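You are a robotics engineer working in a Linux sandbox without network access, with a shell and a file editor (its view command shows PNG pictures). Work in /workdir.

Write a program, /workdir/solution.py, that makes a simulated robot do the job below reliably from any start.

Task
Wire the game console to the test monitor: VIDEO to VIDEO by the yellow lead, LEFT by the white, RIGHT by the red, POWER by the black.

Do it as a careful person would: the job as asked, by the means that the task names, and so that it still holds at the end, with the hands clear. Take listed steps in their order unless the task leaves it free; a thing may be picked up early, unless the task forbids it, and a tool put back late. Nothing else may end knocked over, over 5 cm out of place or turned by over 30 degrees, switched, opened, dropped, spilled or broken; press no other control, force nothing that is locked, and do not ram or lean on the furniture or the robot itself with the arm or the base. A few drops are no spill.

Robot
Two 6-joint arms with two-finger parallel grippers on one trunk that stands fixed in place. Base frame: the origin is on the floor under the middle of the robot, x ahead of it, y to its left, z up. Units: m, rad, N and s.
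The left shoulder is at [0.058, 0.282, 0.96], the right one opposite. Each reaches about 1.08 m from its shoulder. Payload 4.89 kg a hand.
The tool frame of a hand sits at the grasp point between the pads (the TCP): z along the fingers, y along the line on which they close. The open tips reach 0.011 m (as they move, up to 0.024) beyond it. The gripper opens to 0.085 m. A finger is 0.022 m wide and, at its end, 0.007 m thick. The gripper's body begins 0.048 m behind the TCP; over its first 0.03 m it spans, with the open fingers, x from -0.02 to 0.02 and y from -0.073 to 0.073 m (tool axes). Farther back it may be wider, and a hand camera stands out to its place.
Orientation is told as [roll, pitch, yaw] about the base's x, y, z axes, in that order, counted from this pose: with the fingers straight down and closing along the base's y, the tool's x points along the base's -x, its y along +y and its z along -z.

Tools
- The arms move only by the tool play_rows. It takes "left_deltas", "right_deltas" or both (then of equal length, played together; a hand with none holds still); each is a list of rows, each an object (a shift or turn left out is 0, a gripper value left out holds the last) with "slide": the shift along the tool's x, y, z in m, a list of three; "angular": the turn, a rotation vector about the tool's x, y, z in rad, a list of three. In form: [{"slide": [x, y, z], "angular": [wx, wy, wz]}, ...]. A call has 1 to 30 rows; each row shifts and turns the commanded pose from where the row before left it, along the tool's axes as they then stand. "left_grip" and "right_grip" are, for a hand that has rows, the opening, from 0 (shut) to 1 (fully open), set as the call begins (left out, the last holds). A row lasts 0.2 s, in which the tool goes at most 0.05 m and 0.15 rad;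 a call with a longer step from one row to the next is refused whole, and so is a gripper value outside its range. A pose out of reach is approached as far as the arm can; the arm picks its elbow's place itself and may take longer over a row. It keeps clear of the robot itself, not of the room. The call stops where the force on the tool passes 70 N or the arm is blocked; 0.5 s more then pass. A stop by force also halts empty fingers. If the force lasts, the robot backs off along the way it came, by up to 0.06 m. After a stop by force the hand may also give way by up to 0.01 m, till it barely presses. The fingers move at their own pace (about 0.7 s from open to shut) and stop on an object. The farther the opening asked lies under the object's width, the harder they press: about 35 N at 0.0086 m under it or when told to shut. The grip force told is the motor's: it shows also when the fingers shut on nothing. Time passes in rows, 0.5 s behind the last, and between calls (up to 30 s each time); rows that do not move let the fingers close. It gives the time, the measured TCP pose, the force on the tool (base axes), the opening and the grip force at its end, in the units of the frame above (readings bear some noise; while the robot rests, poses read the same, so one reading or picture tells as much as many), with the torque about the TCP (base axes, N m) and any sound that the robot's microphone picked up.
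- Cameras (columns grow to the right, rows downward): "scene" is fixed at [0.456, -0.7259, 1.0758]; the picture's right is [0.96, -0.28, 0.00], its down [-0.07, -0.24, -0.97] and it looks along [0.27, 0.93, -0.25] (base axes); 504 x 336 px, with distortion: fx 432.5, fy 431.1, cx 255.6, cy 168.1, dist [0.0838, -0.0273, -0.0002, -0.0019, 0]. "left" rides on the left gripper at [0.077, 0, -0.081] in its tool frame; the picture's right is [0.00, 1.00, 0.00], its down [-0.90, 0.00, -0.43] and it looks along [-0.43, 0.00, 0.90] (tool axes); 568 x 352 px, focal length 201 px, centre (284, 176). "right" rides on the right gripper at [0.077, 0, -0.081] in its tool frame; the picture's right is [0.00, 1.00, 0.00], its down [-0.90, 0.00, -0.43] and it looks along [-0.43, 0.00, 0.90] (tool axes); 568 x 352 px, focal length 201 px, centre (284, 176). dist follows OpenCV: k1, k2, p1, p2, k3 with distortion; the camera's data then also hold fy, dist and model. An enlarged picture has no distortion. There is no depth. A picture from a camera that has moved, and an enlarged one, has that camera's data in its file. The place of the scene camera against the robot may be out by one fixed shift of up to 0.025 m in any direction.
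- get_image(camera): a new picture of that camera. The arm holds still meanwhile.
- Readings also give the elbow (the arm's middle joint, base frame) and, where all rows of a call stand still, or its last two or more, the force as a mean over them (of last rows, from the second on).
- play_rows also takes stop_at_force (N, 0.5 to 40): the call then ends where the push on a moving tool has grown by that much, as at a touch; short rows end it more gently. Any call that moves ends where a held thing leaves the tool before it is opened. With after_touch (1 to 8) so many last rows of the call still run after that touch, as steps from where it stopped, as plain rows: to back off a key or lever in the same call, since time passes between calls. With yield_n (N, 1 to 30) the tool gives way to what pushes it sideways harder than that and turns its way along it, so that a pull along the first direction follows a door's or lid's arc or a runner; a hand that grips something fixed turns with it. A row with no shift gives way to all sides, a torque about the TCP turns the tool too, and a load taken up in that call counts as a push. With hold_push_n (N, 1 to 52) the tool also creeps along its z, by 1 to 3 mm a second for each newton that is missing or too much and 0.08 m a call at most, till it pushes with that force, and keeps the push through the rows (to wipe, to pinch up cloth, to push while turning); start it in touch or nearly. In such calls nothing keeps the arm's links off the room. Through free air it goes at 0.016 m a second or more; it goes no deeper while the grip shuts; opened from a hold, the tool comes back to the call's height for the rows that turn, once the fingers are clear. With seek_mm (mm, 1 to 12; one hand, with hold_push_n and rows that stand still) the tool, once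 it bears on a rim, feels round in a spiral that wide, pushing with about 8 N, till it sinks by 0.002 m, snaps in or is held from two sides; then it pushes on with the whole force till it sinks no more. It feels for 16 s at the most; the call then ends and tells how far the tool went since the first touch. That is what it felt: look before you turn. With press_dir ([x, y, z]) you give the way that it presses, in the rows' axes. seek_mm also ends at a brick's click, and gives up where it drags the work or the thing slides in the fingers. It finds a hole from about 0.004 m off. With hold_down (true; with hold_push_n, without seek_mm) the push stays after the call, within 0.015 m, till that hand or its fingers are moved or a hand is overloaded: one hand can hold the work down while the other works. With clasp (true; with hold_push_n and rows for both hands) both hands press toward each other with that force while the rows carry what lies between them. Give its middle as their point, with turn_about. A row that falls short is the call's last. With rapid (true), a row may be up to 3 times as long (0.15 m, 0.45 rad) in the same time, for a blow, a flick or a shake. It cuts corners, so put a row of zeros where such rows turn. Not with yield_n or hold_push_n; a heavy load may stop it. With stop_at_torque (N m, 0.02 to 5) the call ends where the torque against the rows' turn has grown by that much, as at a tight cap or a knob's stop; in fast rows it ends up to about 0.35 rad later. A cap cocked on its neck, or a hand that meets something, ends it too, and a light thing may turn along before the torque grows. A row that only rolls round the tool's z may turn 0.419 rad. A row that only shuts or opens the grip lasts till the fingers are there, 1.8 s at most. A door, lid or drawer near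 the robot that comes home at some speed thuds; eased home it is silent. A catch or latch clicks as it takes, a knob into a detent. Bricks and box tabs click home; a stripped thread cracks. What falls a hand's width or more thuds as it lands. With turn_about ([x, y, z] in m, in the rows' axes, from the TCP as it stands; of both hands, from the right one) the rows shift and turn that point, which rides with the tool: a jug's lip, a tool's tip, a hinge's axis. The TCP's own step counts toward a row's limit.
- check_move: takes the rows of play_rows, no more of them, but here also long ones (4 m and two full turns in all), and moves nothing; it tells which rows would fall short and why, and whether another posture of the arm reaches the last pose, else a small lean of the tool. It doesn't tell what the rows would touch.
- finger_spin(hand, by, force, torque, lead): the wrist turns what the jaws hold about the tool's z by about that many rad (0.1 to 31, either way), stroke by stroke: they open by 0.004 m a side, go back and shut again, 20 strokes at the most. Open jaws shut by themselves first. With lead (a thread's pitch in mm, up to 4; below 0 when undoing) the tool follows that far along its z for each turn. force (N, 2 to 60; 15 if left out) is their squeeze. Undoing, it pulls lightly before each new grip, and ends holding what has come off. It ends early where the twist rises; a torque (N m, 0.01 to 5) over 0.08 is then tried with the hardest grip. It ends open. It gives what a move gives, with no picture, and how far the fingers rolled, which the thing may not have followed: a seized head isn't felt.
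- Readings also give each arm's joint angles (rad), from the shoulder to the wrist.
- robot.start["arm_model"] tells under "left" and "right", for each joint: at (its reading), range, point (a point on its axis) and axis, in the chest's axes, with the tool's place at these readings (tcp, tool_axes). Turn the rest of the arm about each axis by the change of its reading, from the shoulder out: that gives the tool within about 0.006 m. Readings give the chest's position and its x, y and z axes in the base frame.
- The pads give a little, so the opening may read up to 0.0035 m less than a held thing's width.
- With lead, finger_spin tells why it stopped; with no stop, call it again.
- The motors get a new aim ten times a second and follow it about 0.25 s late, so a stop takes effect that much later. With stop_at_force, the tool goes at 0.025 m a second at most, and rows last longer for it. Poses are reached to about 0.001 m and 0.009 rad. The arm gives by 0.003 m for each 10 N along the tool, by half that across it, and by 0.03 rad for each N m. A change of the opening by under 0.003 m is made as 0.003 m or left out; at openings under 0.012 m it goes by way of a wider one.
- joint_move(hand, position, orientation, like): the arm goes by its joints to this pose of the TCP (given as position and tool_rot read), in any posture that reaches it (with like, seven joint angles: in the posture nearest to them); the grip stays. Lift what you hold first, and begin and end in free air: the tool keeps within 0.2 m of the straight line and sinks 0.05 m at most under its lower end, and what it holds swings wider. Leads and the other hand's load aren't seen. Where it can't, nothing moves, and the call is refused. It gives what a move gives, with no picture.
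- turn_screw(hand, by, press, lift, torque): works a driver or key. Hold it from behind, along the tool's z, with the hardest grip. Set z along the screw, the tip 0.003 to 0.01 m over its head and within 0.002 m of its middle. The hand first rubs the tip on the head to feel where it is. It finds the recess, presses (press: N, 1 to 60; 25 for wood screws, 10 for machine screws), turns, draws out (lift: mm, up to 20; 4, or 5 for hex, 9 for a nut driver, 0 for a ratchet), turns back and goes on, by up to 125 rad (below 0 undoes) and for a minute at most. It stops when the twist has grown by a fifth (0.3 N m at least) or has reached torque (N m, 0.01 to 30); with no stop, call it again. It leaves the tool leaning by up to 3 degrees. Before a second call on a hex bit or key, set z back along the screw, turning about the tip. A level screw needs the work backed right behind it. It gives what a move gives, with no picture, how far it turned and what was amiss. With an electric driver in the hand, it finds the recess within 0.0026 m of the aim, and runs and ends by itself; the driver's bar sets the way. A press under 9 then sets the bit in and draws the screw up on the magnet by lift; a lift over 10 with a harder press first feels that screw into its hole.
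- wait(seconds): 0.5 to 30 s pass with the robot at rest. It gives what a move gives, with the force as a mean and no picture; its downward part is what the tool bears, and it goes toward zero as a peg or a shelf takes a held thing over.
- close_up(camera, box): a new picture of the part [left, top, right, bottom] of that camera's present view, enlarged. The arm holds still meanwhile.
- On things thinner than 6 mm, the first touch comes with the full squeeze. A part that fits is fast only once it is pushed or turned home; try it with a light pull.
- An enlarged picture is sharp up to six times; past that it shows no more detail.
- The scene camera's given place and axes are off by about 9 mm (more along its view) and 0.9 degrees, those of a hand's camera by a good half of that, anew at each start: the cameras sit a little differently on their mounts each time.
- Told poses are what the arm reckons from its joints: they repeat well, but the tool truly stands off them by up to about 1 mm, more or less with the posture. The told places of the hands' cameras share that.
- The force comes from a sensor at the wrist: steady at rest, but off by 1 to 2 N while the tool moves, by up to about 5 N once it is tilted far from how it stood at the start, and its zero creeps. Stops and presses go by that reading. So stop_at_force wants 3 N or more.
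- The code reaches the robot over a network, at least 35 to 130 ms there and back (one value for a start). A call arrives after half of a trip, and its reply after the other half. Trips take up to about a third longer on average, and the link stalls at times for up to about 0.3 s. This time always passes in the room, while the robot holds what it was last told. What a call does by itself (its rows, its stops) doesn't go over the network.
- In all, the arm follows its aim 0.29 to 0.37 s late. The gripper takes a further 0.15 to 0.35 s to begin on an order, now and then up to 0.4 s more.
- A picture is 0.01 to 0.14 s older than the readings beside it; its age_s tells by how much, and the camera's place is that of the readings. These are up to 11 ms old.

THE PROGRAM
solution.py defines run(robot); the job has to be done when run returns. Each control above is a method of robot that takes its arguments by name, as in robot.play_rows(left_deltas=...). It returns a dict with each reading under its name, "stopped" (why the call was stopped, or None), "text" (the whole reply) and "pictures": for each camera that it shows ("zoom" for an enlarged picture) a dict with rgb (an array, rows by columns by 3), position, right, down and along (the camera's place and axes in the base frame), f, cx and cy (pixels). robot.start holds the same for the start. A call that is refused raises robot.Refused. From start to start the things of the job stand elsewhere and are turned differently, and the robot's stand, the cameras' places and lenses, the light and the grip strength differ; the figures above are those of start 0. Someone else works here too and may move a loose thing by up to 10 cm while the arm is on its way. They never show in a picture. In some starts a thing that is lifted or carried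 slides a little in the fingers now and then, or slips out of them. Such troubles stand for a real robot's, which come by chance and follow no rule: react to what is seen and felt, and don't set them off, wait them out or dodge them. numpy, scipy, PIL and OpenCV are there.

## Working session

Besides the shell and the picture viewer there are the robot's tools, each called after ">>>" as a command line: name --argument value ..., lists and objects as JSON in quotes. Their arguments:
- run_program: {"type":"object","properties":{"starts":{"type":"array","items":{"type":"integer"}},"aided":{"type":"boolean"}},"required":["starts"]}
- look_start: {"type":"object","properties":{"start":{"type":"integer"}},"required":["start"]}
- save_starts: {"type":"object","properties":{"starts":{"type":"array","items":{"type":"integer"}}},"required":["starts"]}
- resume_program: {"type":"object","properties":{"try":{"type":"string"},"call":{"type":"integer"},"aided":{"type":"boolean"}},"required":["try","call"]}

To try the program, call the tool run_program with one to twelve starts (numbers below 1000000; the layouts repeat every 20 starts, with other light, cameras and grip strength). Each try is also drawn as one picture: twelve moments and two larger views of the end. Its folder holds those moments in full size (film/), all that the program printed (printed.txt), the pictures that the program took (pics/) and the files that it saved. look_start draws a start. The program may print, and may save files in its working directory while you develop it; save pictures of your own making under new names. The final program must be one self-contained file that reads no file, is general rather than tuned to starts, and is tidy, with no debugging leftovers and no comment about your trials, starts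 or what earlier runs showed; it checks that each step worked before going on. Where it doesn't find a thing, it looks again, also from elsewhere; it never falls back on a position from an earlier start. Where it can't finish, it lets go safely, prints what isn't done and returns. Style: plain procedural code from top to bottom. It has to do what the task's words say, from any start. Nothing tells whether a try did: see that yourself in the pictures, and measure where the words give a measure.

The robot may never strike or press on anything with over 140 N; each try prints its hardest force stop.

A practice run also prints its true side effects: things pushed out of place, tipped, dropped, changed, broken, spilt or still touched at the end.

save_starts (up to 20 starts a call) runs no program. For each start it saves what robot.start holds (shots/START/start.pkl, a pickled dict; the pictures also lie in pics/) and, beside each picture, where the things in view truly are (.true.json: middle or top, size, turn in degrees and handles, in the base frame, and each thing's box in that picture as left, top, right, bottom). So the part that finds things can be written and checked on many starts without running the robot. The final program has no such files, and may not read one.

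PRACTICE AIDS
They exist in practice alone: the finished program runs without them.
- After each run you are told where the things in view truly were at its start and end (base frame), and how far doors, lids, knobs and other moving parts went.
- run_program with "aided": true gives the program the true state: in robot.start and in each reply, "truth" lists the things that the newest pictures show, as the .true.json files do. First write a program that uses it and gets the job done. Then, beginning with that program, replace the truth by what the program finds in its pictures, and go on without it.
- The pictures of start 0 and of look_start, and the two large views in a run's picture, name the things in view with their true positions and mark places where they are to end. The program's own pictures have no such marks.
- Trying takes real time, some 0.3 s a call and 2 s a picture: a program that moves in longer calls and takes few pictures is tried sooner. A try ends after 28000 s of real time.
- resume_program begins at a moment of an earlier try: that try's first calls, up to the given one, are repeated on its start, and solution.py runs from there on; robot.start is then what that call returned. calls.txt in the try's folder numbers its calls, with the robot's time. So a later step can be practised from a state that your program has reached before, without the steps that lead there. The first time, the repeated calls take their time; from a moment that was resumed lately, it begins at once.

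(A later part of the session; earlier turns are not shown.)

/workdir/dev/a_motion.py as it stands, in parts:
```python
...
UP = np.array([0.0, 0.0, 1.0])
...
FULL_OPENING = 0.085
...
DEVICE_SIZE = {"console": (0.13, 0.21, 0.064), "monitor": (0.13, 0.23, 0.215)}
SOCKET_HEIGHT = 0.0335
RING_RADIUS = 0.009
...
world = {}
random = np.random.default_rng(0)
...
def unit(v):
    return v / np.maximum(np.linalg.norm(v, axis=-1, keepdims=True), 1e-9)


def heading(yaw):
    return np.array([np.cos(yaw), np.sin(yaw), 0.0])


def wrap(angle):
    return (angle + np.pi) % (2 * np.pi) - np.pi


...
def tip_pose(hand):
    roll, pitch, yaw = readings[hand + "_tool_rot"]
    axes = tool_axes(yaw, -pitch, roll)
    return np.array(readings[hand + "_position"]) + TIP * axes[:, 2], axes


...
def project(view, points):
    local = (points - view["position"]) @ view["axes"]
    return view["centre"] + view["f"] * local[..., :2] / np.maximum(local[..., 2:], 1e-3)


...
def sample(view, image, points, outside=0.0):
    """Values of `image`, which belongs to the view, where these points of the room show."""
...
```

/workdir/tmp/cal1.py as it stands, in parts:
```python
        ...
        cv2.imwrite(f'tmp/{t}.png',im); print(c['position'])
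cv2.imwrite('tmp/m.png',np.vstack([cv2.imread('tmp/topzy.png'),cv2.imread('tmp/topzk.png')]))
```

>>> run_program --starts '[3,6,7,11,13,16,17,18]'

```text
start 3: the program ran to its end; ended at 29 s after 33 calls; force stops 0; side effects: none; picture: runs/007_start3/film.png
truly, at the start (base frame, m): white lead middle [0.631, 0.236, 0.743]; white plug middle [0.739, 0.294, 0.746], turned -77.0 degrees; white plug middle [0.748, 0.228, 0.746], turned -77.0 degrees; black lead middle [0.648, 0.13, 0.743]; black plug middle [0.768, 0.132, 0.746], turned -105.0 degrees; black plug middle [0.745, 0.069, 0.746], turned -105.0 degrees; red lead middle [0.658, -0.043, 0.743]; red plug middle [0.781, -0.033, 0.746], turned -100.0 degrees; red plug middle [0.763, -0.097, 0.746], turned -100.0 degrees; yellow lead middle [0.664, -0.23, 0.743]; yellow plug middle [0.778, -0.186, 0.746], turned -84.0 degrees; yellow plug middle [0.779, -0.253, 0.746], turned -84.0 degrees
truly, at the end (base frame, m): white lead middle [0.631, 0.236, 0.743]; white plug middle [0.739, 0.294, 0.746], turned -77.0 degrees; white plug middle [0.748, 0.228, 0.746], turned -77.0 degrees; black lead middle [0.648, 0.13, 0.743]; black plug middle [0.768, 0.132, 0.746], turned -105.0 degrees; black plug middle [0.745, 0.069, 0.746], turned -105.0 degrees; red lead middle [0.658, -0.043, 0.743]; red plug middle [0.781, -0.033, 0.746], turned -100.0 degrees; red plug middle [0.763, -0.097, 0.746], turned -100.0 degrees; yellow lead middle [0.664, -0.23, 0.743]; yellow plug middle [0.778, -0.186, 0.746], turned -84.0 degrees; yellow plug middle [0.779, -0.253, 0.746], turned -84.0 degrees; contact rubber middle [0.789, -0.404, 0.756], turned -90.0 degrees; yellow arcade button middle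 [0.635, 0.544, 0.755], turned -90.0 degrees; blue arcade button middle [0.697, 0.544, 0.755], turned -90.0 degrees; test monitor middle [0.915, -0.085, 0.847], turned -90.0 degrees
True {'console': array([0.8532, 0.1678, 0.7701, 0.003 ]), 'monitor': array([ 0.8503, -0.0809,  0.7716,  0.0127])}
True {'console': array([ 0.8498,  0.1646,  0.7743, -0.0029]), 'monitor': array([ 0.8492, -0.0852,  0.7743, -0.0026])} {'left': array([-0.0031,  0.0024, -0.0052,  0.0018, -0.    ,  0.002 ]), 'right': array([-0.0003, -0.0002, -0.0036, -0.003 ,  0.0037, -0.001 ])} 0.7407708114818676
real 72 cpu 7

start 6: the program ran to its end; ended at 26 s after 33 calls; force stops 0; side effects: none; picture: runs/007_start6/film.png
truly, at the start (base frame, m): white lead middle [0.517, 0.327, 0.743]; white plug middle [0.637, 0.302, 0.746], turned -117.0 degrees; white plug middle [0.602, 0.246, 0.746], turned -117.0 degrees; black lead middle [0.489, 0.101, 0.743]; black plug middle [0.599, 0.15, 0.746], turned -81.0 degrees; black plug middle [0.603, 0.084, 0.746], turned -81.0 degrees; red lead middle [0.525, -0.027, 0.743]; red plug middle [0.625, 0.041, 0.746], turned -73.0 degrees; red plug middle [0.644, -0.024, 0.746], turned -71.0 degrees; yellow lead middle [0.525, -0.053, 0.745]; yellow plug middle [0.65, -0.081, 0.746], turned -114.0 degrees; yellow plug middle [0.603, -0.133, 0.746], turned -116.0 degrees; test monitor middle [0.765, -0.035, 0.847], turned -90.0 degrees; black arcade button middle [0.61, 0.596, 0.755], turned -90.0 degrees; ball top middle [0.728, 0.608, 0.756], turned -90.0 degrees; game console middle [0.757, 0.21, 0.772], turned -92.0 degrees
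truly, at the end (base frame, m): white lead middle [0.517, 0.327, 0.743]; white plug middle [0.637, 0.302, 0.746], turned -117.0 degrees; white plug middle [0.602, 0.246, 0.746], turned -117.0 degrees; black lead middle [0.489, 0.101, 0.743]; black plug middle [0.599, 0.15, 0.746], turned -81.0 degrees; black plug middle [0.603, 0.084, 0.746], turned -81.0 degrees; red lead middle [0.525, -0.027, 0.743]; red plug middle [0.625, 0.041, 0.746], turned -73.0 degrees; red plug middle [0.644, -0.024, 0.746], turned -71.0 degrees; yellow lead middle [0.525, -0.053, 0.745]; yellow plug middle [0.65, -0.081, 0.746], turned -114.0 degrees; yellow plug middle [0.603, -0.133, 0.746], turned -116.0 degrees; contact rubber middle [0.639, -0.354, 0.756], turned -90.0 degrees; yellow arcade button middle [0.485, 0.594, 0.755], turned -90.0 degrees; blue arcade button middle [0.547, 0.594, 0.755], turned -90.0 degrees; test monitor middle [0.765, -0.035, 0.847], turned -90.0 degrees
True {'console': array([ 0.6913,  0.2114,  0.7803, -0.0293]), 'monitor': array([ 0.698 , -0.0339,  0.7813,  0.0014])}
True {'console': array([ 0.692 ,  0.2097,  0.7744, -0.0341]), 'monitor': array([ 0.6996, -0.0364,  0.7744, -0.0006])} {'left': array([-0.0025, -0.0026,  0.0031,  0.0063, -0.0008,  0.0017]), 'right': array([-0.0007,  0.003 ,  0.0018, -0.0024, -0.0002,  0.0024])} 0.7409081083711935
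real 86 cpu 8

start 7: the program ran to its end; ended at 28 s after 33 calls; force stops 0; side effects: none; picture: runs/007_start7/film.png
truly, at the start (base frame, m): white lead middle [0.55, 0.295, 0.743]; white plug middle [0.672, 0.302, 0.746], turned -102.0 degrees; white plug middle [0.652, 0.238, 0.746], turned -102.0 degrees; black lead middle [0.568, 0.057, 0.743]; black plug middle [0.648, 0.148, 0.746], turned -58.0 degrees; black plug middle [0.678, 0.089, 0.746], turned -57.0 degrees; red lead middle [0.528, 0.034, 0.744]; red plug middle [0.645, -0.021, 0.746], turned -126.0 degrees; red plug middle [0.594, -0.049, 0.746], turned -120.0 degrees; yellow lead middle [0.502, -0.15, 0.743]; yellow plug middle [0.613, -0.096, 0.746], turned -79.0 degrees; yellow plug middle [0.619, -0.162, 0.746], turned -79.0 degrees; black arcade button middle [0.66, 0.546, 0.755], turned -90.0 degrees; blue arcade button middle [0.597, 0.544, 0.755], turned -90.0 degrees; steel thumb nut middle [0.719, 0.566, 0.746], turned -90.0 degrees; ball top middle [0.778, 0.558, 0.756], turned -90.0 degrees
truly, at the end (base frame, m): white lead middle [0.55, 0.295, 0.743]; white plug middle [0.672, 0.302, 0.746], turned -102.0 degrees; white plug middle [0.652, 0.238, 0.746], turned -102.0 degrees; black lead middle [0.568, 0.057, 0.743]; black plug middle [0.648, 0.148, 0.746], turned -58.0 degrees; black plug middle [0.678, 0.089, 0.746], turned -57.0 degrees; red lead middle [0.528, 0.034, 0.744]; red plug middle [0.645, -0.021, 0.746], turned -126.0 degrees; red plug middle [0.594, -0.049, 0.746], turned -120.0 degrees; yellow lead middle [0.502, -0.15, 0.743]; yellow plug middle [0.613, -0.096, 0.746], turned -79.0 degrees; yellow plug middle [0.619, -0.162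, 0.746], turned -79.0 degrees; contact rubber middle [0.689, -0.404, 0.756], turned -90.0 degrees; yellow arcade button middle [0.535, 0.544, 0.755], turned -90.0 degrees; blue arcade button middle [0.597, 0.544, 0.755], turned -90.0 degrees; test monitor middle [0.815, -0.085, 0.847], turned -90.0 degrees
True {'console': array([0.7378, 0.1696, 0.7784, 0.0404]), 'monitor': array([ 0.7445, -0.085 ,  0.7818,  0.0168])}
True {'console': array([0.7395, 0.1717, 0.7744, 0.0252]), 'monitor': array([ 0.7492, -0.0856,  0.7744, -0.0054])} {'left': array([ 0.0024, -0.0044,  0.0025, -0.0032, -0.0019,  0.0066]), 'right': array([0.0012, 0.0038, 0.0063, 0.0018, 0.0007, 0.0056])} 0.7408747195167416
real 70 cpu 8

start 11: the program ran to its end; ended at 26 s after 33 calls; force stops 0; side effects: none; picture: runs/007_start11/film.png
truly, at the start (base frame, m): white lead middle [0.662, 0.348, 0.743]; white plug middle [0.783, 0.328, 0.746], turned -114.0 degrees; white plug middle [0.751, 0.271, 0.746], turned -114.0 degrees; black lead middle [0.679, 0.141, 0.743]; black plug middle [0.8, 0.135, 0.746], turned -108.0 degrees; black plug middle [0.773, 0.074, 0.746], turned -108.0 degrees; red lead middle [0.657, -0.004, 0.744]; red plug middle [0.789, 0.031, 0.746], turned -87.0 degrees; red plug middle [0.754, -0.043, 0.746], turned -87.0 degrees; yellow lead middle [0.666, -0.093, 0.744]; yellow plug middle [0.786, -0.109, 0.746], turned -112.0 degrees; yellow plug middle [0.758, -0.169, 0.746], turned -113.0 degrees; test monitor middle [0.915, -0.085, 0.847], turned -90.0 degrees; yellow arcade button middle [0.635, 0.544, 0.755], turned -90.0 degrees; blue arcade button middle [0.697, 0.544, 0.755], turned -90.0 degrees; contact rubber middle [0.789, -0.404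, 0.756], turned -90.0 degrees
truly, at the end (base frame, m): white lead middle [0.662, 0.348, 0.743]; white plug middle [0.783, 0.328, 0.746], turned -114.0 degrees; white plug middle [0.751, 0.271, 0.746], turned -114.0 degrees; black lead middle [0.679, 0.141, 0.743]; black plug middle [0.8, 0.135, 0.746], turned -108.0 degrees; black plug middle [0.773, 0.074, 0.746], turned -108.0 degrees; red lead middle [0.657, -0.004, 0.744]; red plug middle [0.789, 0.031, 0.746], turned -87.0 degrees; red plug middle [0.754, -0.043, 0.746], turned -87.0 degrees; yellow lead middle [0.666, -0.093, 0.744]; yellow plug middle [0.786, -0.109, 0.746], turned -112.0 degrees; yellow plug middle [0.758, -0.169, 0.746], turned -113.0 degrees; contact rubber middle [0.789, -0.404, 0.756], turned -90.0 degrees; yellow arcade button middle [0.635, 0.544, 0.755], turned -90.0 degrees; blue arcade button middle [0.697, 0.544, 0.755], turned -90.0 degrees; test monitor middle [0.915, -0.085, 0.847], turned -90.0 degrees
True {'console': array([0.8485, 0.1561, 0.7725, 0.0149]), 'monitor': array([ 0.8451, -0.0925,  0.7757,  0.0117])}
True {'console': array([ 0.8506,  0.1645,  0.775 , -0.0032]), 'monitor': array([ 0.8503, -0.0856,  0.775 ,  0.0003])} {'left': array([ 0.0036,  0.0052, -0.0005,  0.0031,  0.0069,  0.0074]), 'right': array([ 0.002 , -0.0012,  0.0008, -0.0014,  0.0053,  0.0014])} 0.7415221950983547
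real 85 cpu 7

start 13: the program ran to its end; ended at 29 s after 33 calls; force stops 0; side effects: none; picture: runs/007_start13/film.png
truly, at the start (base frame, m): white lead middle [0.509, 0.068, 0.744]; white plug middle [0.623, 0.08, 0.746], turned -101.0 degrees; white plug middle [0.621, 0.018, 0.746], turned -103.0 degrees; black lead middle [0.578, 0.035, 0.743]; black plug middle [0.698, 0.005, 0.746], turned -118.0 degrees; black plug middle [0.655, -0.048, 0.746], turned -119.0 degrees; red lead middle [0.574, -0.071, 0.743]; red plug middle [0.693, -0.099, 0.746], turned -118.0 degrees; red plug middle [0.657, -0.155, 0.746], turned -118.0 degrees; yellow lead middle [0.529, -0.323, 0.743]; yellow plug middle [0.63, -0.254, 0.746], turned -71.0 degrees; yellow plug middle [0.646, -0.318, 0.746], turned -71.0 degrees; test monitor middle [0.805, -0.192, 0.847], turned -89.0 degrees; contact rubber middle [0.689, -0.504, 0.756], turned -90.0 degrees; pad circuit board middle [0.75, -0.542, 0.758], turned -90.0 degrees; ribbed rest middle [0.72, -0.542, 0.747], turned -90.0 degrees
truly, at the end (base frame, m): white lead middle [0.509, 0.068, 0.744]; white plug middle [0.623, 0.08, 0.746], turned -101.0 degrees; white plug middle [0.621, 0.018, 0.746], turned -103.0 degrees; black lead middle [0.578, 0.035, 0.743]; black plug middle [0.698, 0.005, 0.746], turned -118.0 degrees; black plug middle [0.655, -0.048, 0.746], turned -119.0 degrees; red lead middle [0.574, -0.071, 0.743]; red plug middle [0.693, -0.099, 0.746], turned -118.0 degrees; red plug middle [0.657, -0.155, 0.746], turned -118.0 degrees; yellow lead middle [0.529, -0.323, 0.743]; yellow plug middle [0.63, -0.254, 0.746], turned -71.0 degrees; yellow plug middle [0.646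, -0.318, 0.746], turned -71.0 degrees; contact rubber middle [0.689, -0.504, 0.756], turned -90.0 degrees; yellow arcade button middle [0.535, 0.444, 0.755], turned -90.0 degrees; test monitor middle [0.805, -0.192, 0.847], turned -89.0 degrees; blue arcade button middle [0.597, 0.444, 0.755], turned -90.0 degrees
True {'console': array([0.7315, 0.0645, 0.7745, 0.0468]), 'monitor': array([ 0.7384, -0.1961,  0.7735, -0.0084])}
True {'console': array([0.7421, 0.0622, 0.7742, 0.0297]), 'monitor': array([ 0.7402, -0.1933,  0.7742,  0.0095])} {'left': array([ 0.0013,  0.0031,  0.0084, -0.0042, -0.0077,  0.0071]), 'right': array([ 0.0027, -0.    ,  0.003 , -0.0013,  0.0007, -0.0062])} 0.7407453342162209
real 70 cpu 7

start 16: the program ran to its end; ended at 29 s after 33 calls; force stops 0; side effects: none; picture: runs/007_start16/film.png
truly, at the start (base frame, m): white lead middle [0.61, 0.157, 0.744]; white plug middle [0.698, 0.243, 0.746], turned -62.0 degrees; white plug middle [0.724, 0.183, 0.746], turned -61.0 degrees; black lead middle [0.58, 0.085, 0.743]; black plug middle [0.692, 0.127, 0.747], turned -85.0 degrees; black plug middle [0.694, 0.062, 0.746], turned -85.0 degrees; red lead middle [0.534, -0.002, 0.742]; red plug middle [0.657, -0.008, 0.746], turned -108.0 degrees; red plug middle [0.63, -0.068, 0.746], turned -109.0 degrees; yellow lead middle [0.592, -0.197, 0.743]; yellow plug middle [0.703, -0.146, 0.746], turned -81.0 degrees; yellow plug middle [0.708, -0.212, 0.746], turned -80.0 degrees; test monitor middle [0.865, -0.135, 0.847], turned -90.0 degrees; contact rubber middle [0.739, -0.454, 0.756], turned -90.0 degrees; yellow arcade button middle [0.585, 0.494, 0.755], turned -90.0 degrees; ribbed rest middle [0.77,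 -0.492, 0.747], turned -90.0 degrees
truly, at the end (base frame, m): white lead middle [0.61, 0.157, 0.744]; white plug middle [0.698, 0.243, 0.746], turned -62.0 degrees; white plug middle [0.724, 0.183, 0.746], turned -61.0 degrees; black lead middle [0.58, 0.085, 0.743]; black plug middle [0.692, 0.127, 0.747], turned -85.0 degrees; black plug middle [0.694, 0.062, 0.746], turned -85.0 degrees; red lead middle [0.534, -0.002, 0.742]; red plug middle [0.657, -0.008, 0.746], turned -108.0 degrees; red plug middle [0.63, -0.068, 0.746], turned -109.0 degrees; yellow lead middle [0.592, -0.197, 0.743]; yellow plug middle [0.703, -0.146, 0.746], turned -81.0 degrees; yellow plug middle [0.708, -0.212, 0.746], turned -80.0 degrees; contact rubber middle [0.739, -0.454, 0.756], turned -90.0 degrees; yellow arcade button middle [0.585, 0.494, 0.755], turned -90.0 degrees; blue arcade button middle [0.647, 0.494, 0.755], turned -90.0 degrees; test monitor middle [0.865, -0.135, 0.847], turned -90.0 degrees
True {'console': array([ 0.8072,  0.1086,  0.7676, -0.0087]), 'monitor': array([ 0.806 , -0.1419,  0.767 ,  0.0007])}
True {'console': array([ 0.7996,  0.1154,  0.7742, -0.0012]), 'monitor': array([ 0.8003, -0.1356,  0.7742,  0.0037])} {'left': array([ 0.0064,  0.0057, -0.0099,  0.0066,  0.0016, -0.0057]), 'right': array([ 0.0017, -0.0061,  0.0028, -0.0018,  0.0067, -0.0009])} 0.7407108364306693
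real 88 cpu 8

start 17: the program ran to its end; ended at 27 s after 33 calls; force stops 0; side effects: none; picture: runs/007_start17/film.png
truly, at the start (base frame, m): white lead middle [0.453, 0.248, 0.743]; white plug middle [0.57, 0.284, 0.746], turned -88.0 degrees; white plug middle [0.566, 0.218, 0.746], turned -88.0 degrees; black lead middle [0.513, 0.135, 0.743]; black plug middle [0.632, 0.154, 0.746], turned -97.0 degrees; black plug middle [0.618, 0.089, 0.746], turned -96.0 degrees; red lead middle [0.469, 0.022, 0.743]; red plug middle [0.593, 0.045, 0.746], turned -93.0 degrees; red plug middle [0.576, -0.016, 0.746], turned -93.0 degrees; yellow lead middle [0.495, -0.079, 0.743]; yellow plug middle [0.617, -0.088, 0.746], turned -110.0 degrees; yellow plug middle [0.589, -0.148, 0.746], turned -110.0 degrees; test monitor middle [0.749, -0.042, 0.847], turned -88.0 degrees; black arcade button middle [0.61, 0.596, 0.755], turned -90.0 degrees; ball top middle [0.728, 0.608, 0.756], turned -90.0 degrees; steel thumb nut middle [0.669, 0.616, 0.746], turned -90.0 degrees
truly, at the end (base frame, m): white lead middle [0.453, 0.248, 0.743]; white plug middle [0.57, 0.284, 0.746], turned -88.0 degrees; white plug middle [0.566, 0.218, 0.746], turned -88.0 degrees; black lead middle [0.513, 0.135, 0.743]; black plug middle [0.632, 0.154, 0.746], turned -97.0 degrees; black plug middle [0.618, 0.089, 0.746], turned -96.0 degrees; red lead middle [0.469, 0.022, 0.743]; red plug middle [0.593, 0.045, 0.746], turned -93.0 degrees; red plug middle [0.576, -0.016, 0.746], turned -93.0 degrees; yellow lead middle [0.495, -0.079, 0.743]; yellow plug middle [0.617, -0.088, 0.746], turned -110.0 degrees; yellow plug middle [0.589, -0.148, 0.746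], turned -110.0 degrees; contact rubber middle [0.639, -0.354, 0.756], turned -90.0 degrees; test monitor middle [0.749, -0.042, 0.847], turned -88.0 degrees; yellow arcade button middle [0.485, 0.594, 0.755], turned -90.0 degrees; blue arcade button middle [0.547, 0.594, 0.755], turned -90.0 degrees
True {'console': array([ 0.6906,  0.211 ,  0.7786, -0.0026]), 'monitor': array([ 0.6788, -0.049 ,  0.7753,  0.0221])}
True {'console': array([0.6994, 0.2151, 0.7739, 0.0018]), 'monitor': array([ 0.6843, -0.0438,  0.7739,  0.0314])} {'left': array([ 0.0062,  0.0008,  0.0085,  0.0028, -0.0034, -0.0044]), 'right': array([ 0.0019, -0.0046,  0.0014, -0.0072, -0.0001, -0.0065])} 0.740427460577748
real 88 cpu 7

start 18: the program ran to its end; ended at 27 s after 33 calls; force stops 0; side effects: none; picture: runs/007_start18/film.png
truly, at the start (base frame, m): white lead middle [0.571, 0.047, 0.744]; white plug middle [0.69, 0.076, 0.746], turned -91.0 degrees; white plug middle [0.683, 0.01, 0.746], turned -91.0 degrees; black lead middle [0.563, -0.001, 0.743]; black plug middle [0.674, 0.044, 0.746], turned -84.0 degrees; black plug middle [0.676, -0.022, 0.746], turned -84.0 degrees; red lead middle [0.512, -0.127, 0.743]; red plug middle [0.634, -0.113, 0.746], turned -99.0 degrees; red plug middle [0.618, -0.178, 0.746], turned -99.0 degrees; yellow lead middle [0.564, -0.242, 0.743]; yellow plug middle [0.685, -0.266, 0.746], turned -116.0 degrees; yellow plug middle [0.65, -0.322, 0.746], turned -116.0 degrees; test monitor middle [0.815, -0.185, 0.847], turned -90.0 degrees; black arcade button middle [0.66, 0.446, 0.755], turned -90.0 degrees; contact rubber middle [0.689, -0.504, 0.756], turned -90.0 degrees; blue arcade button middle [0.597, 0.444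, 0.755], turned -90.0 degrees
truly, at the end (base frame, m): white lead middle [0.571, 0.047, 0.744]; white plug middle [0.69, 0.076, 0.746], turned -91.0 degrees; white plug middle [0.683, 0.01, 0.746], turned -91.0 degrees; black lead middle [0.563, -0.001, 0.743]; black plug middle [0.674, 0.044, 0.746], turned -84.0 degrees; black plug middle [0.676, -0.022, 0.746], turned -84.0 degrees; red lead middle [0.512, -0.127, 0.743]; red plug middle [0.634, -0.113, 0.746], turned -99.0 degrees; red plug middle [0.618, -0.178, 0.746], turned -99.0 degrees; yellow lead middle [0.564, -0.242, 0.743]; yellow plug middle [0.685, -0.266, 0.746], turned -116.0 degrees; yellow plug middle [0.65, -0.322, 0.746], turned -116.0 degrees; contact rubber middle [0.689, -0.504, 0.756], turned -90.0 degrees; yellow arcade button middle [0.535, 0.444, 0.755], turned -90.0 degrees; blue arcade button middle [0.597, 0.444, 0.755], turned -90.0 degrees; test monitor middle [0.815, -0.185, 0.847], turned -90.0 degrees
True {'console': array([ 0.7324,  0.06  ,  0.7712, -0.0344]), 'monitor': array([ 0.7533, -0.186 ,  0.7687, -0.0091])}
True {'console': array([ 0.7364,  0.0595,  0.775 , -0.021 ]), 'monitor': array([ 0.7498, -0.1852,  0.775 , -0.0012])} {'left': array([-0.0007,  0.0051,  0.0022,  0.0014,  0.0004, -0.0057]), 'right': array([ 0.0017,  0.0002, -0.0041, -0.0073, -0.0016, -0.0079])} 0.7414793312734842
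real 71 cpu 7
```

```bash
cd /workdir; sed -i 's/SOCKET_HEIGHT = 0.0335/SOCKET_HEIGHT = 0.034/' dev/a_motion.py
cat > tmp/vl.py <<'E'
import pickle, cv2, numpy as np
def load(run):
    out=[]
    with open(run+'/views.pkl','rb') as fh:
        while True:
            try: tag,v,w=pickle.load(fh)
            except EOFError: break
            out.append((tag,v,w))
    return out
def dec(v):
    return dict(v,rgb=cv2.imdecode(v['rgb'],1).astype(np.float32))
def mont(ims,cols,sc=1.0,out='tmp/m.png',labels=None):
    h=max(i.shape[0] for i in ims); w=max(i.shape[1] for i in ims); o=[]
    for k,i in enumerate(ims):
        c=np.zeros((h,w,3),np.uint8); i=np.clip(i,0,255).astype(np.uint8)
        c[:i.shape[0],:i.shape[1]]=i[...,::-1] if i.ndim==3 else i[...,None]
        if sc!=1: c=cv2.resize(c,None,fx=sc,fy=sc,interpolation=cv2.INTER_AREA if sc<1 else cv2.INTER_CUBIC)
        if labels: cv2.putText(c,str(labels[k]),(3,14),0,0.5,(0,255,0),1)
        o.append(c)
    while len(o)%cols: o.append(np.zeros_like(o[0]))
    cv2.imwrite(out,np.vstack([np.hstack(o[i:i+cols]) for i in range(0,len(o),cols)]))
if __name__=='__main__':
    import sys
    V=load(sys.argv[1]); ids=[int(a) for a in sys.argv[4:]]
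    mont([dec(V[i][1])['rgb'] for i in ids],int(sys.argv[2]),float(sys.argv[3]),labels=ids)
E
python3 - <<'E'
import sys; sys.path.insert(0,'tmp')
from vl import *
ims=[];lab=[]
for s in (3,6,17,16):
    V=load(f'runs/007_start{s}')
    for i in (-9,-7,-6):
        ims.append(dec(V[i][1])['rgb']);lab.append((s,i))
mont(ims,3,0.9,labels=lab)
E
```

```text
(no output)
```

View /workdir/tmp/m.png

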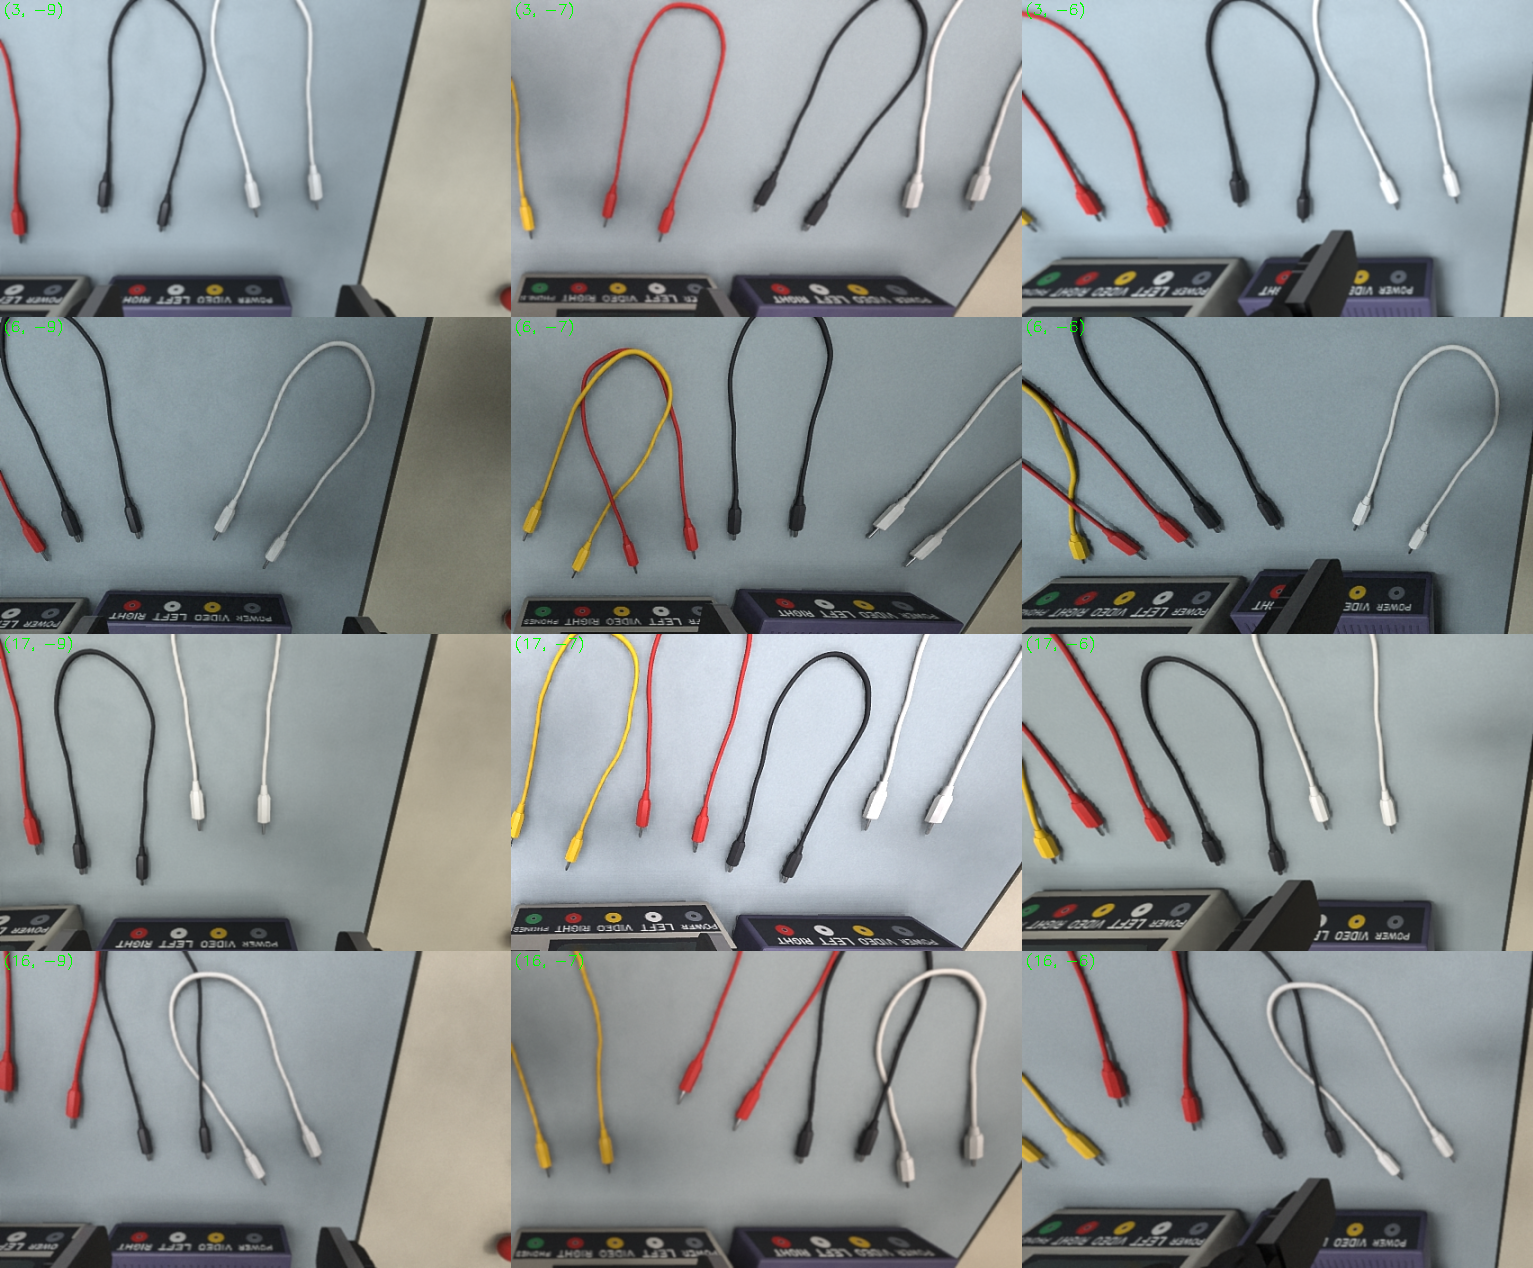

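```bash
cd /workdir
cat > dev/c_leads.py <<'E'
# ---------------------------------------------------------------- the leads in pictures

COLOURS = ("yellow", "red", "black", "white")
PLUG_RADIUS = 0.006
NOSE = 0.014
TAIL = -0.022
PIN = {"yellow": (0.015, 0.0016), "red": (0.015, 0.0016), "white": (0.015, 0.0016), "black": (0.010, 0.00275)}
CORD_LENGTH = 0.35
CORD_RADIUS = 0.002
CELL = 0.002
LEVELS = np.arange(0.002, 0.053, 0.003)


def box_corners(x, y, z):
    return np.array([[a, b, c] for a in x for b in y for c in z])


def gripper_boxes(opening):
    """Corners of boxes that hold the gripper, in tool axes from the tip."""
    end = -0.0125 * (opening / FULL_OPENING) ** 2.5
    inner = opening / 2
    boxes = [box_corners((-0.02, 0.02), (-0.04, 0.04), (-0.13, -0.075)),
             box_corners((-0.056, 0.04), (-0.04, 0.04), (-0.2, -0.108)),
             box_corners((0.04, 0.1), (-0.025, 0.025), (-0.145, -0.108))]
    for side in (-1, 1):
        finger = box_corners((-0.011, 0.011), (side * inner, side * (inner + 0.0135)), (end - 0.04, end))
        knuckle = box_corners((-0.016, 0.016), (side * inner, side * (inner + 0.028)), (end - 0.037,))
        joint = box_corners((-0.02, 0.02), (0.0, side * (0.064 + 0.1 * opening)), (-0.085, -0.1))
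        boxes += [finger, np.vstack([knuckle, joint])]
    return boxes


def device_box(device):
    depth, width, height = DEVICE_SIZE[device]
    place = world["devices"][device]
    corners = box_corners((0, depth), (-width / 2, width / 2), (-SOCKET_HEIGHT, height - SOCKET_HEIGHT))
    return place[:3] + Rotation.from_euler("z", place[3]).apply(corners)


def hidden_pixels(view, margin):
    """Where the picture shows the camera's own fingers or a device."""
    mask = np.zeros(view["rgb"].shape[:2], np.uint8)
    tip, axes = view["tool"]
    boxes = gripper_boxes(view["opening"])
    solids = [tip + box @ axes.T for box in boxes[:1] + boxes[3:]] + [device_box(d) for d in world["devices"]]
    for corners in solids:
        outline = cv2.convexHull(np.clip(project(view, corners), -3e4, 3e4).astype(np.int32))
        cv2.fillConvexPoly(mask, outline, 1)
    size = 2 * int(margin * view["f"]) + 1
    return cv2.dilate(mask, np.ones((size, size), np.uint8)) > 0


def add_colour_maps(view, margin=0.008):
    """Give the view, for each pixel, how much it looks like each lead (0 to 1) and whether it is of use."""
    rgb = cv2.GaussianBlur(view["rgb"], (0, 0), 0.7) + 5.0
    view["seen"] = (~hidden_pixels(view, margin)).astype(np.float32)
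    shrink = min(1.0, 110.0 / view["f"])
    small = cv2.resize(view["rgb"], None, fx=shrink, fy=shrink, interpolation=cv2.INTER_AREA).astype(np.uint8)
    hidden = cv2.resize(view["seen"], small.shape[1::-1], interpolation=cv2.INTER_AREA) < 0.9
    if not hidden.all():
        small[hidden] = np.median(small[~hidden], axis=0)
    ground = cv2.resize(cv2.medianBlur(small, 21), rgb.shape[1::-1]).astype(np.float32) + 5.0
    r, g, b = cv2.split(rgb)
    top = rgb.max(2)
    yellow = (np.minimum(r, g) - b) / top
    red = (r - np.maximum(g, b)) / top - 0.6 * np.maximum(yellow, 0)
    black = 1 - top / ground.max(2)
    white = np.log(rgb.min(2) / ground.min(2))
    scores = [(yellow - 0.22) / 0.22, (red - 0.2) / 0.25, (black - 0.35) / 0.25, (white - 0.03) / 0.12]
    maps = np.clip(np.dstack(scores), 0, 1)
    maps[..., 2] *= 1 - np.clip(2 * maps[..., :2].max(2), 0, 1)
    view["maps"] = (maps * view["seen"][..., None]).astype(np.float32)
    return view


def bench_middle():
    """The point of the bench at the foot of the panels, midway between the devices."""
    middle = np.mean([place[:3] for place in world["devices"].values()], axis=0)
    return np.array([middle[0], middle[1], world["table"]])


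def build_chart(views):
    """A chart from above: for each lead, how well the views agree on it in each cell, and at what height."""
    origin = bench_middle() + [-0.42, -0.48, 0.0]
    shape = (220, 490)
    agreement = np.zeros((len(LEVELS), *shape, 4), np.float32)
    for level, height in enumerate(LEVELS):
        weight = np.zeros(shape, np.float32)
        for view in views:
            lens = np.array([[view["f"], 0, view["centre"][0]], [0, view["f"], view["centre"][1]], [0, 0, 1]])
            plane = np.column_stack([[0, CELL, 0], [CELL, 0, 0], origin + height * UP - view["position"]])
            warp = dict(M=lens @ view["axes"].T @ plane, dsize=shape[::-1], flags=cv2.INTER_LINEAR | cv2.WARP_INVERSE_MAP)
            agreement[level] += cv2.warpPerspective(view["maps"], **warp)
            weight += cv2.warpPerspective(view["seen"], **warp)
        agreement[level] /= np.maximum(weight + 0.15, 2.0)[..., None]
    agreement = ndimage.gaussian_filter(agreement, (0.6, 0.4, 0.4, 0))
    best = agreement.max(0)
    near_best = np.maximum(agreement - 0.85 * best, 0) + 1e-6
    heights = np.tensordot(LEVELS, near_best, 1) / near_best.sum(0)
    return {"origin": origin, "strength": best, "height": heights.astype(np.float32)}


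def chart_values(chart, layer, colour, points):
    cells = (points[..., :2] - chart["origin"][:2]) / CELL
    return ndimage.map_coordinates(chart[layer][..., COLOURS.index(colour)], np.moveaxis(cells, -1, 0), order=1)


def plug_guesses(chart, colour, count):
    """Poses (x, y, z, yaw, pitch) where the chart shows something shaped like a plug's body with a cord behind it."""
    index = COLOURS.index(colour)
    own = chart["strength"][..., index]
    others = np.delete(chart["strength"], index, 2).max(2)
    evidence = np.clip(np.clip((own - 0.35) / 0.4, 0, 1) + 0.4 * np.clip((others - 0.6) / 0.3, 0, 1), 0, 1)
    x, y = np.mgrid[-18:19, -18:19] * CELL
    yaws = np.linspace(-np.pi, np.pi, 32, endpoint=False)
    scores = []
    for yaw in yaws:
        along, across = x * np.cos(yaw) + y * np.sin(yaw), np.abs(y * np.cos(yaw) - x * np.sin(yaw))
        parts = [(1.0, (np.abs(along) < 0.012) & (across > 0.002) & (across < 0.0055)),
                 (0.3, (along < -0.015) & (along > -0.03) & (across < 0.0021)),
                 (-0.4, (along > 0.018) & (along < 0.034) & (across < 0.005)),
                 (-0.4, (along > -0.012) & (along < 0.02) & (across > 0.009) & (across < 0.013)),
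                 (-0.2, (along < -0.02) & (along > -0.03) & (across > 0.0045) & (across < 0.009))]
        kernel = sum(weight * part / part.sum() for weight, part in parts)
        scores.append(cv2.filter2D(evidence, -1, kernel.astype(np.float32)))
    scores = np.array(scores)
    best = scores.max(0)
    guesses = []
    for _ in range(count):
        cell = np.unravel_index(best.argmax(), best.shape)
        if best[cell] < 0.45:
            break
        point = chart["origin"] + np.append(cell, 0) * CELL
        point[2] += max(PLUG_RADIUS, chart["height"][cell][index])
        guesses.append(np.append(point, [yaws[scores[(slice(None), *cell)].argmax()], 0.0]))
        cv2.circle(best, (int(cell[1]), int(cell[0])), 6, 0.0, -1)
    return guesses


def plug_axis(pose):
    yaw, pitch = pose[..., 3], pose[..., 4]
    return np.stack([np.cos(yaw) * np.cos(pitch), np.sin(yaw) * np.cos(pitch), np.sin(pitch)], -1)


def plug_outline(view, poses):
    """Points on the outlines that plugs at these poses show to the view, with the way out of the outline."""
    centre, axis = poses[:, None, :3], plug_axis(poses)[:, None]
    sight = unit(centre - view["position"])
    side = unit(np.cross(axis, sight))
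    forward = np.cross(sight, side)
    far = np.cross(side, axis)
    far = far * np.sign(np.sum(far * forward, -1, keepdims=True))
    flank = np.array([(-0.009, 0.0062), (-0.005, 0.0062), (0.0, 0.0062), (0.005, 0.0062), (0.009, 0.0062),
                      (0.013, 0.0062), (-0.0175, 0.0036), (-0.02, 0.003), (-0.025, 0.002)])
    arc = np.array([-1.0, -0.6, -0.2, 0.2, 0.6, 1.0])[:, None]
    shoulder = np.array([-1.15, 1.15])[:, None]
    points = [centre + flank[:, :1] * axis + sign * flank[:, 1:] * side for sign in (-1, 1)]
    outward = [np.broadcast_to(sign * side, points[0].shape) for sign in (-1, 1)]
    points += [centre + NOSE * axis + 0.0062 * (np.sin(arc) * side + np.cos(arc) * far),
               centre - 0.0125 * axis + 0.0054 * (np.sin(shoulder) * side - np.cos(shoulder) * far)]
    outward += [unit(0.7 * np.sin(arc) * side + np.cos(arc) * forward), unit(np.sign(shoulder) * side - 0.7 * forward)]
    return np.concatenate(points, 1), np.concatenate(outward, 1)


def plug_scores(views, colour, poses, gap):
    """How well the colour ends just on the outline of a plug at each pose: 1 for a perfect match."""
    total, weight = np.zeros(len(poses)), np.zeros(len(poses))
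    for view in views:
        own = np.ascontiguousarray(view["maps"][..., COLOURS.index(colour)])
        points, outward = plug_outline(view, poses)
        seen = sample(view, view["seen"], points)
        step = sum(sample(view, own, points - k * gap * outward) - sample(view, own, points + k * gap * outward)
                   for k in (0.7, 1.5)) / 2
        total += (step * seen).sum(1)
        weight += seen.sum(1)
    return total / np.maximum(weight, 0.7 * points.shape[1] * min(2, len(views)))


def best_fit(score, start, spread, rounds=9, count=120):
    """Maximise score(candidates, coarseness) by sampling ever closer round the best candidates."""
    mean, shape = np.array(start, float), np.diag(np.square(spread))
    for k in range(rounds):
        candidates = random.multivariate_normal(mean, shape, count, method="eigh")
        candidates[0] = mean
        best = candidates[np.argsort(-score(candidates, 1 - k / (rounds - 1)))[:count // 8]]
        shape = 0.35 * shape + 0.65 * (best - mean).T @ (best - mean) / len(best)
        mean = best.mean(0)
    return mean, score(mean[None], 0.3)[0]


def fit_plug(views, colour, guess, spread):
    """The best pose near the guess for a plug on or over the bench, and its score."""
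    def score(poses, coarse):
        sunk = world["table"] + PLUG_RADIUS - 0.001 - poses[:, 2] + NOSE * np.abs(np.sin(poses[:, 4]))
        return plug_scores(views, colour, poses, 0.0008 + 0.0014 * coarse) - 50 * np.maximum(sunk, 0)

    near = [v for v in views if sample(v, v["seen"], guess[None, None, :3])[0, 0] > 0.5]
    return best_fit(score, guess, spread) if near and (views := near) else (guess, 0.0)


def trace_cord(chart, colour, start, end):
    """Points along the cord from the plug at pose `start` to the one at `end` (None if unknown), and their mean strength."""
    step, width = 0.005, 400
    count = int(round(CORD_LENGTH / step))
    places = (start[:3] + TAIL * plug_axis(start))[None, :2]
    yaws, costs, history = np.array([start[3] + np.pi]), np.zeros(1), []
    goal = None if end is None else (end[:3] + TAIL * plug_axis(end))[:2]
    turns = np.array([-0.6, -0.36, -0.2, -0.08, 0.0, 0.08, 0.2, 0.36, 0.6])
    finish = (np.inf, 0, 0)
    for k in range(count + 4):
        parents = np.repeat(np.arange(len(yaws)), len(turns))
        turn = np.tile(turns, len(yaws))
        yaws = yaws[parents] + turn
        places = places[parents] + step * np.column_stack([np.cos(yaws), np.sin(yaws)])
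        strength = chart_values(chart, "strength", colour, places)
        costs = costs[parents] + (1 - np.minimum(strength / 0.85, 1)) + 3 * turn ** 2
        miss = np.zeros(len(costs)) if goal is None else np.linalg.norm(places - goal, axis=1)
        order = np.argsort(costs + 150 * np.maximum(miss - (count + 3 - k) * step, 0))
        keys = np.round(np.column_stack([places[order] / 0.003, wrap(yaws[order]) / 0.25])) @ [1e6, 1e3, 1]
        kept = order[np.sort(np.unique(keys, return_index=True)[1])[:width]]
        places, yaws, costs = places[kept], yaws[kept], costs[kept]
        history.append((places, parents[kept]))
        if k >= count - (1 if goal is None else 10):
            closing = costs + 400 * miss[kept] + (0 if goal is None else 2 * wrap(yaws - end[3]) ** 2)
            finish = min(finish, (closing.min(), k, int(closing.argmin())))
    path, index = [], finish[2]
    for places, parents in history[finish[1]::-1]:
        path.append(places[index])
        index = parents[index]
    path = np.array(path[::-1])
    heights = ndimage.median_filter(chart_values(chart, "height", colour, path), 7, mode="nearest")
    strength = chart_values(chart, "strength", colour, path)
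    return np.column_stack([path, world["table"] + heights]), strength.mean()


def loose_plugs(views, chart, colour, wanted, taken):
    """Up to `wanted` plugs of this colour apart from those at the poses `taken`."""
    fits = []
    for guess in plug_guesses(chart, colour, wanted + len(taken) + 2) if wanted else []:
        if all(np.linalg.norm(guess[:3] - pose[:3]) > 0.02 for pose in taken):
            fits.append(fit_plug(views, colour, guess, [0.002, 0.002, 0.003, 0.15, 0.12]))
    plugs = []
    for pose, score in sorted(fits, key=lambda fit: -fit[1]):
        if score > 0.3 and len(plugs) < wanted and all(np.linalg.norm(pose[:3] - p[:3]) > 0.011 for p in plugs + taken):
            plugs.append(pose)
    return plugs


E
cat > tmp/t1.py <<'E'
import sys,time,json; sys.path.insert(0,'tmp')
from vl import *
exec(''.join(open(f'dev/{n}.py').read() for n in ('a_motion','b_devices','c_leads')))
np.set_printoptions(precision=4,suppress=True,linewidth=200)
ims=[]
PAL={'yellow':(255,220,0),'red':(255,40,40),'black':(60,90,255),'white':(255,255,255)}
for s in (3,6,7,11,13,16,17,18):
    V=load(f'runs/007_start{s}'); world.clear(); world.update(V[-1][2]); world['table']-=0.0005
    T=[t for c in ('scene','left','right') for t in json.load(open(f'shots/{s}/pics/000_{c}.true.json'))['things']]
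    t0=time.time()
    views=[add_colour_maps(dec(v)) for _,v,_ in V[-10:-2]]
    ch=build_chart(views); t1=time.time()
    im=np.clip(ch['strength']@np.array([PAL[c] for c in COLOURS]),0,255).astype(np.uint8)
    im=cv2.resize(im,None,fx=1.5,fy=1.5)
    out=[]
    for c in COLOURS:
        fits=[fit_plug(views,c,g,[0.002,0.002,0.003,0.15,0.12]) for g in plug_guesses(ch,c,4)]
        P=loose_plugs(views,ch,c,2,[])
        e=[]
        for p in P:
            t=min([t for t in T if t['name']==c+' plug'],key=lambda t:np.linalg.norm(t['centre']-p[:3]))
            a=heading(np.radians(t['yaw']+90)); d=p[:3]-t['centre']
            e.append([round(1000*d@a,1),round(1000*np.cross(a,d)[2],1),round(1000*d[2],1),round(np.degrees(p[3])-t['yaw']-90),round(np.degrees(p[4]))])
        path,st=trace_cord(ch,c,P[0],P[1])
        cv2.polylines(im,[(((path[:,:2]-ch['origin'][:2])/CELL+.5)*1.5)[:,::-1].astype(np.int32)],False,(0,160,0),1)
        print(s,c,[round(f[1],2) for f in fits],np.array(e).tolist(),len(path),round(st,2))
    print('time',round(t1-t0,1),round(time.time()-t1,1))
    ims.append(im)
mont(ims,2)
E
python3 tmp/t1.py | sed 's/np.float64//g'
```

```text
3 yellow [(0.83), (0.86), (0.58), (0.59)] [[-4.5, 0.2, 0.5, -2.0, -2.0], [-4.2, -0.5, 0.2, -1.0, -2.0]] 74 0.78
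3 red [(0.91), (0.91), (0.6), (0.31)] [[-4.2, 0.1, 0.2, 0.0, 0.0], [-4.2, -0.1, 0.1, 0.0, 0.0]] 74 0.85
3 black [(0.74), (0.75), (0.44), (0.55)] [[-1.1, -0.5, -0.9, -1.0, 0.0], [-1.0, 0.3, -1.1, 0.0, 0.0]] 74 0.81
3 white [(0.79), (0.83), (0.35), (0.38)] [[-3.5, -0.2, 1.7, 0.0, -2.0], [-3.6, 0.0, 1.9, -1.0, -2.0]] 73 0.72
time 1.9 10.6
6 yellow [(0.9), (0.92), (0.36), (0.61)] [[-2.4, -1.5, 0.4, 0.0, 0.0], [-2.2, -1.9, 0.1, 1.0, 1.0]] 74 0.84
6 red [(0.93), (0.95), (0.62), (0.63)] [[-4.0, -2.2, -0.2, 1.0, 1.0], [-4.0, -1.9, 0.5, 0.0, -2.0]] 74 0.72
6 black [(0.68), (0.68), (0.37), (0.47)] [[-0.8, -1.8, -1.1, -1.0, 0.0], [-0.4, -1.6, -1.3, -1.0, 0.0]] 74 0.75
6 white [(0.8), (0.85), (0.38), (0.35)] [[-1.8, -0.8, 0.5, 1.0, -3.0], [-2.3, -1.4, 0.1, 0.0, 0.0]] 74 0.86
time 1.9 10.4
7 yellow [(0.92), (0.92), (0.6), (0.6)] [[-3.5, -0.3, -0.4, 0.0, 0.0], [-3.9, -0.2, -0.3, 0.0, 0.0]] 68 0.64
7 red [(0.95), (0.95), (0.28), (0.37)] [[-3.2, -0.2, -0.4, 0.0, 0.0], [-2.6, -0.0, 0.0, 0.0, -1.0]] 74 0.8
7 black [(0.73), (0.76), (0.54), (0.59)] [[-0.3, 0.2, -0.9, 0.0, 0.0], [-0.7, 0.3, -0.8, 0.0, 0.0]] 74 0.8
7 white [(0.85), (0.85), (0.6), (0.45)] [[-2.8, -0.8, 1.7, 1.0, -3.0], [-2.8, -0.1, 1.8, 0.0, -3.0]] 74 0.86
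time 1.6 10.9
11 yellow [(0.9), (0.89), (0.59), (0.38)] [[-2.4, -0.4, 0.1, 0.0, 0.0], [-2.4, -0.7, 0.0, 0.0, 0.0]] 74 0.82
11 red [(0.94), (0.93), (0.62), (0.48)] [[-2.2, -0.4, 0.5, 0.0, -2.0], [-2.9, -0.9, 0.2, 0.0, 1.0]] 74 0.82
11 black [(0.7), (0.74), (0.34), (0.29)] [[-0.3, 0.1, -0.6, 0.0, 0.0], [0.0, 0.3, -1.0, -1.0, 0.0]] 74 0.77
11 white [(0.79), (0.73), (0.4), (0.41)] [[-2.6, -0.1, 0.7, 0.0, -1.0], [-1.8, 1.4, 0.6, 1.0, -2.0]] 74 0.78
time 1.6 10.1
13 yellow [(0.92), (0.92), (0.42), (0.52)] [[-2.9, -0.3, 0.3, 0.0, 0.0], [-2.8, 0.0, 0.1, 0.0, -1.0]] 74 0.76
13 red [(0.94), (0.94), (0.61), (0.64)] [[-2.4, -0.2, 0.3, -1.0, 1.0], [-3.5, 0.1, 0.1, -1.0, 0.0]] 74 0.87
13 black [(0.84), (0.75), (0.25), (0.46)] [[-0.6, 0.0, -0.3, 0.0, 1.0], [-0.8, -0.1, -0.5, 0.0, 0.0]] 74 0.85
13 white [(0.81), (0.76), (0.44), (0.4)] [[-2.9, -0.7, 1.5, 0.0, -1.0], [-3.1, -0.3, 1.4, -1.0, -1.0]] 71 0.54
time 1.6 10.5
16 yellow [(0.85), (0.88), (0.58), (0.58)] [[-3.3, -0.9, 0.7, 1.0, 0.0], [-3.5, -0.7, 1.2, -1.0, -1.0]] 74 0.74
16 red [(0.94), (0.93), (0.42), (0.49)] [[-2.8, -2.1, 0.3, 0.0, 0.0], [-3.1, -1.6, 0.1, 1.0, 1.0]] 61 0.74
16 black [(0.74), (0.43), (0.75), (0.52)] [[-0.9, -1.6, -1.3, 0.0, 0.0], [-1.2, -1.0, -1.8, 0.0, -1.0]] 73 0.73
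16 white [(0.73), (0.73), (0.5), (0.34)] [[-3.8, -1.4, 1.4, 0.0, -1.0], [-5.3, -0.0, 3.8, 0.0, -1.0]] 74 0.77
time 1.6 10.3
17 yellow [(0.92), (0.93), (0.32), (0.37)] [[-3.1, -0.4, 0.0, -1.0, 0.0], [-3.3, -0.2, -0.1, 0.0, 0.0]] 74 0.87
17 red [(0.95), (0.95), (0.47), (0.61)] [[-3.6, 0.1, -0.1, 0.0, 0.0], [-3.8, 0.1, -0.1, 0.0, 0.0]] 73 0.73
17 black [(0.75), (0.76), (0.36), (0.58)] [[-1.1, -0.4, -0.9, 0.0, 0.0], [-0.5, -0.1, -1.0, 0.0, 0.0]] 74 0.85
17 white [(0.84), (0.74), (0.46), (0.3)] [[-4.2, -0.5, 1.1, 0.0, -1.0], [-4.0, -0.9, 0.8, 0.0, 0.0]] 73 0.52
time 1.7 10.3
18 yellow [(0.92), (0.92), (0.62), (0.88)] [[-2.8, -0.6, 0.7, 0.0, 0.0], [-3.3, -0.1, 0.6, 0.0, 0.0]] 74 0.86
18 red [(0.96), (0.96), (0.62), (0.05)] [[-2.6, -0.7, 0.7, 0.0, 0.0], [-3.0, -0.0, 0.7, 0.0, 0.0]] 67 0.76
18 black [(0.81), (0.76), (0.24), (0.44)] [[-0.2, -0.3, -0.2, 0.0, 0.0], [-0.9, -0.5, -0.3, 0.0, 0.0]] 74 0.85
18 white [(0.77), (0.72), (0.5), (0.32)] [[-3.4, -0.4, 2.0, -1.0, 0.0], [-3.7, -0.1, 2.4, -1.0, 0.0]] 74 0.74
time 1.6 10.4
```

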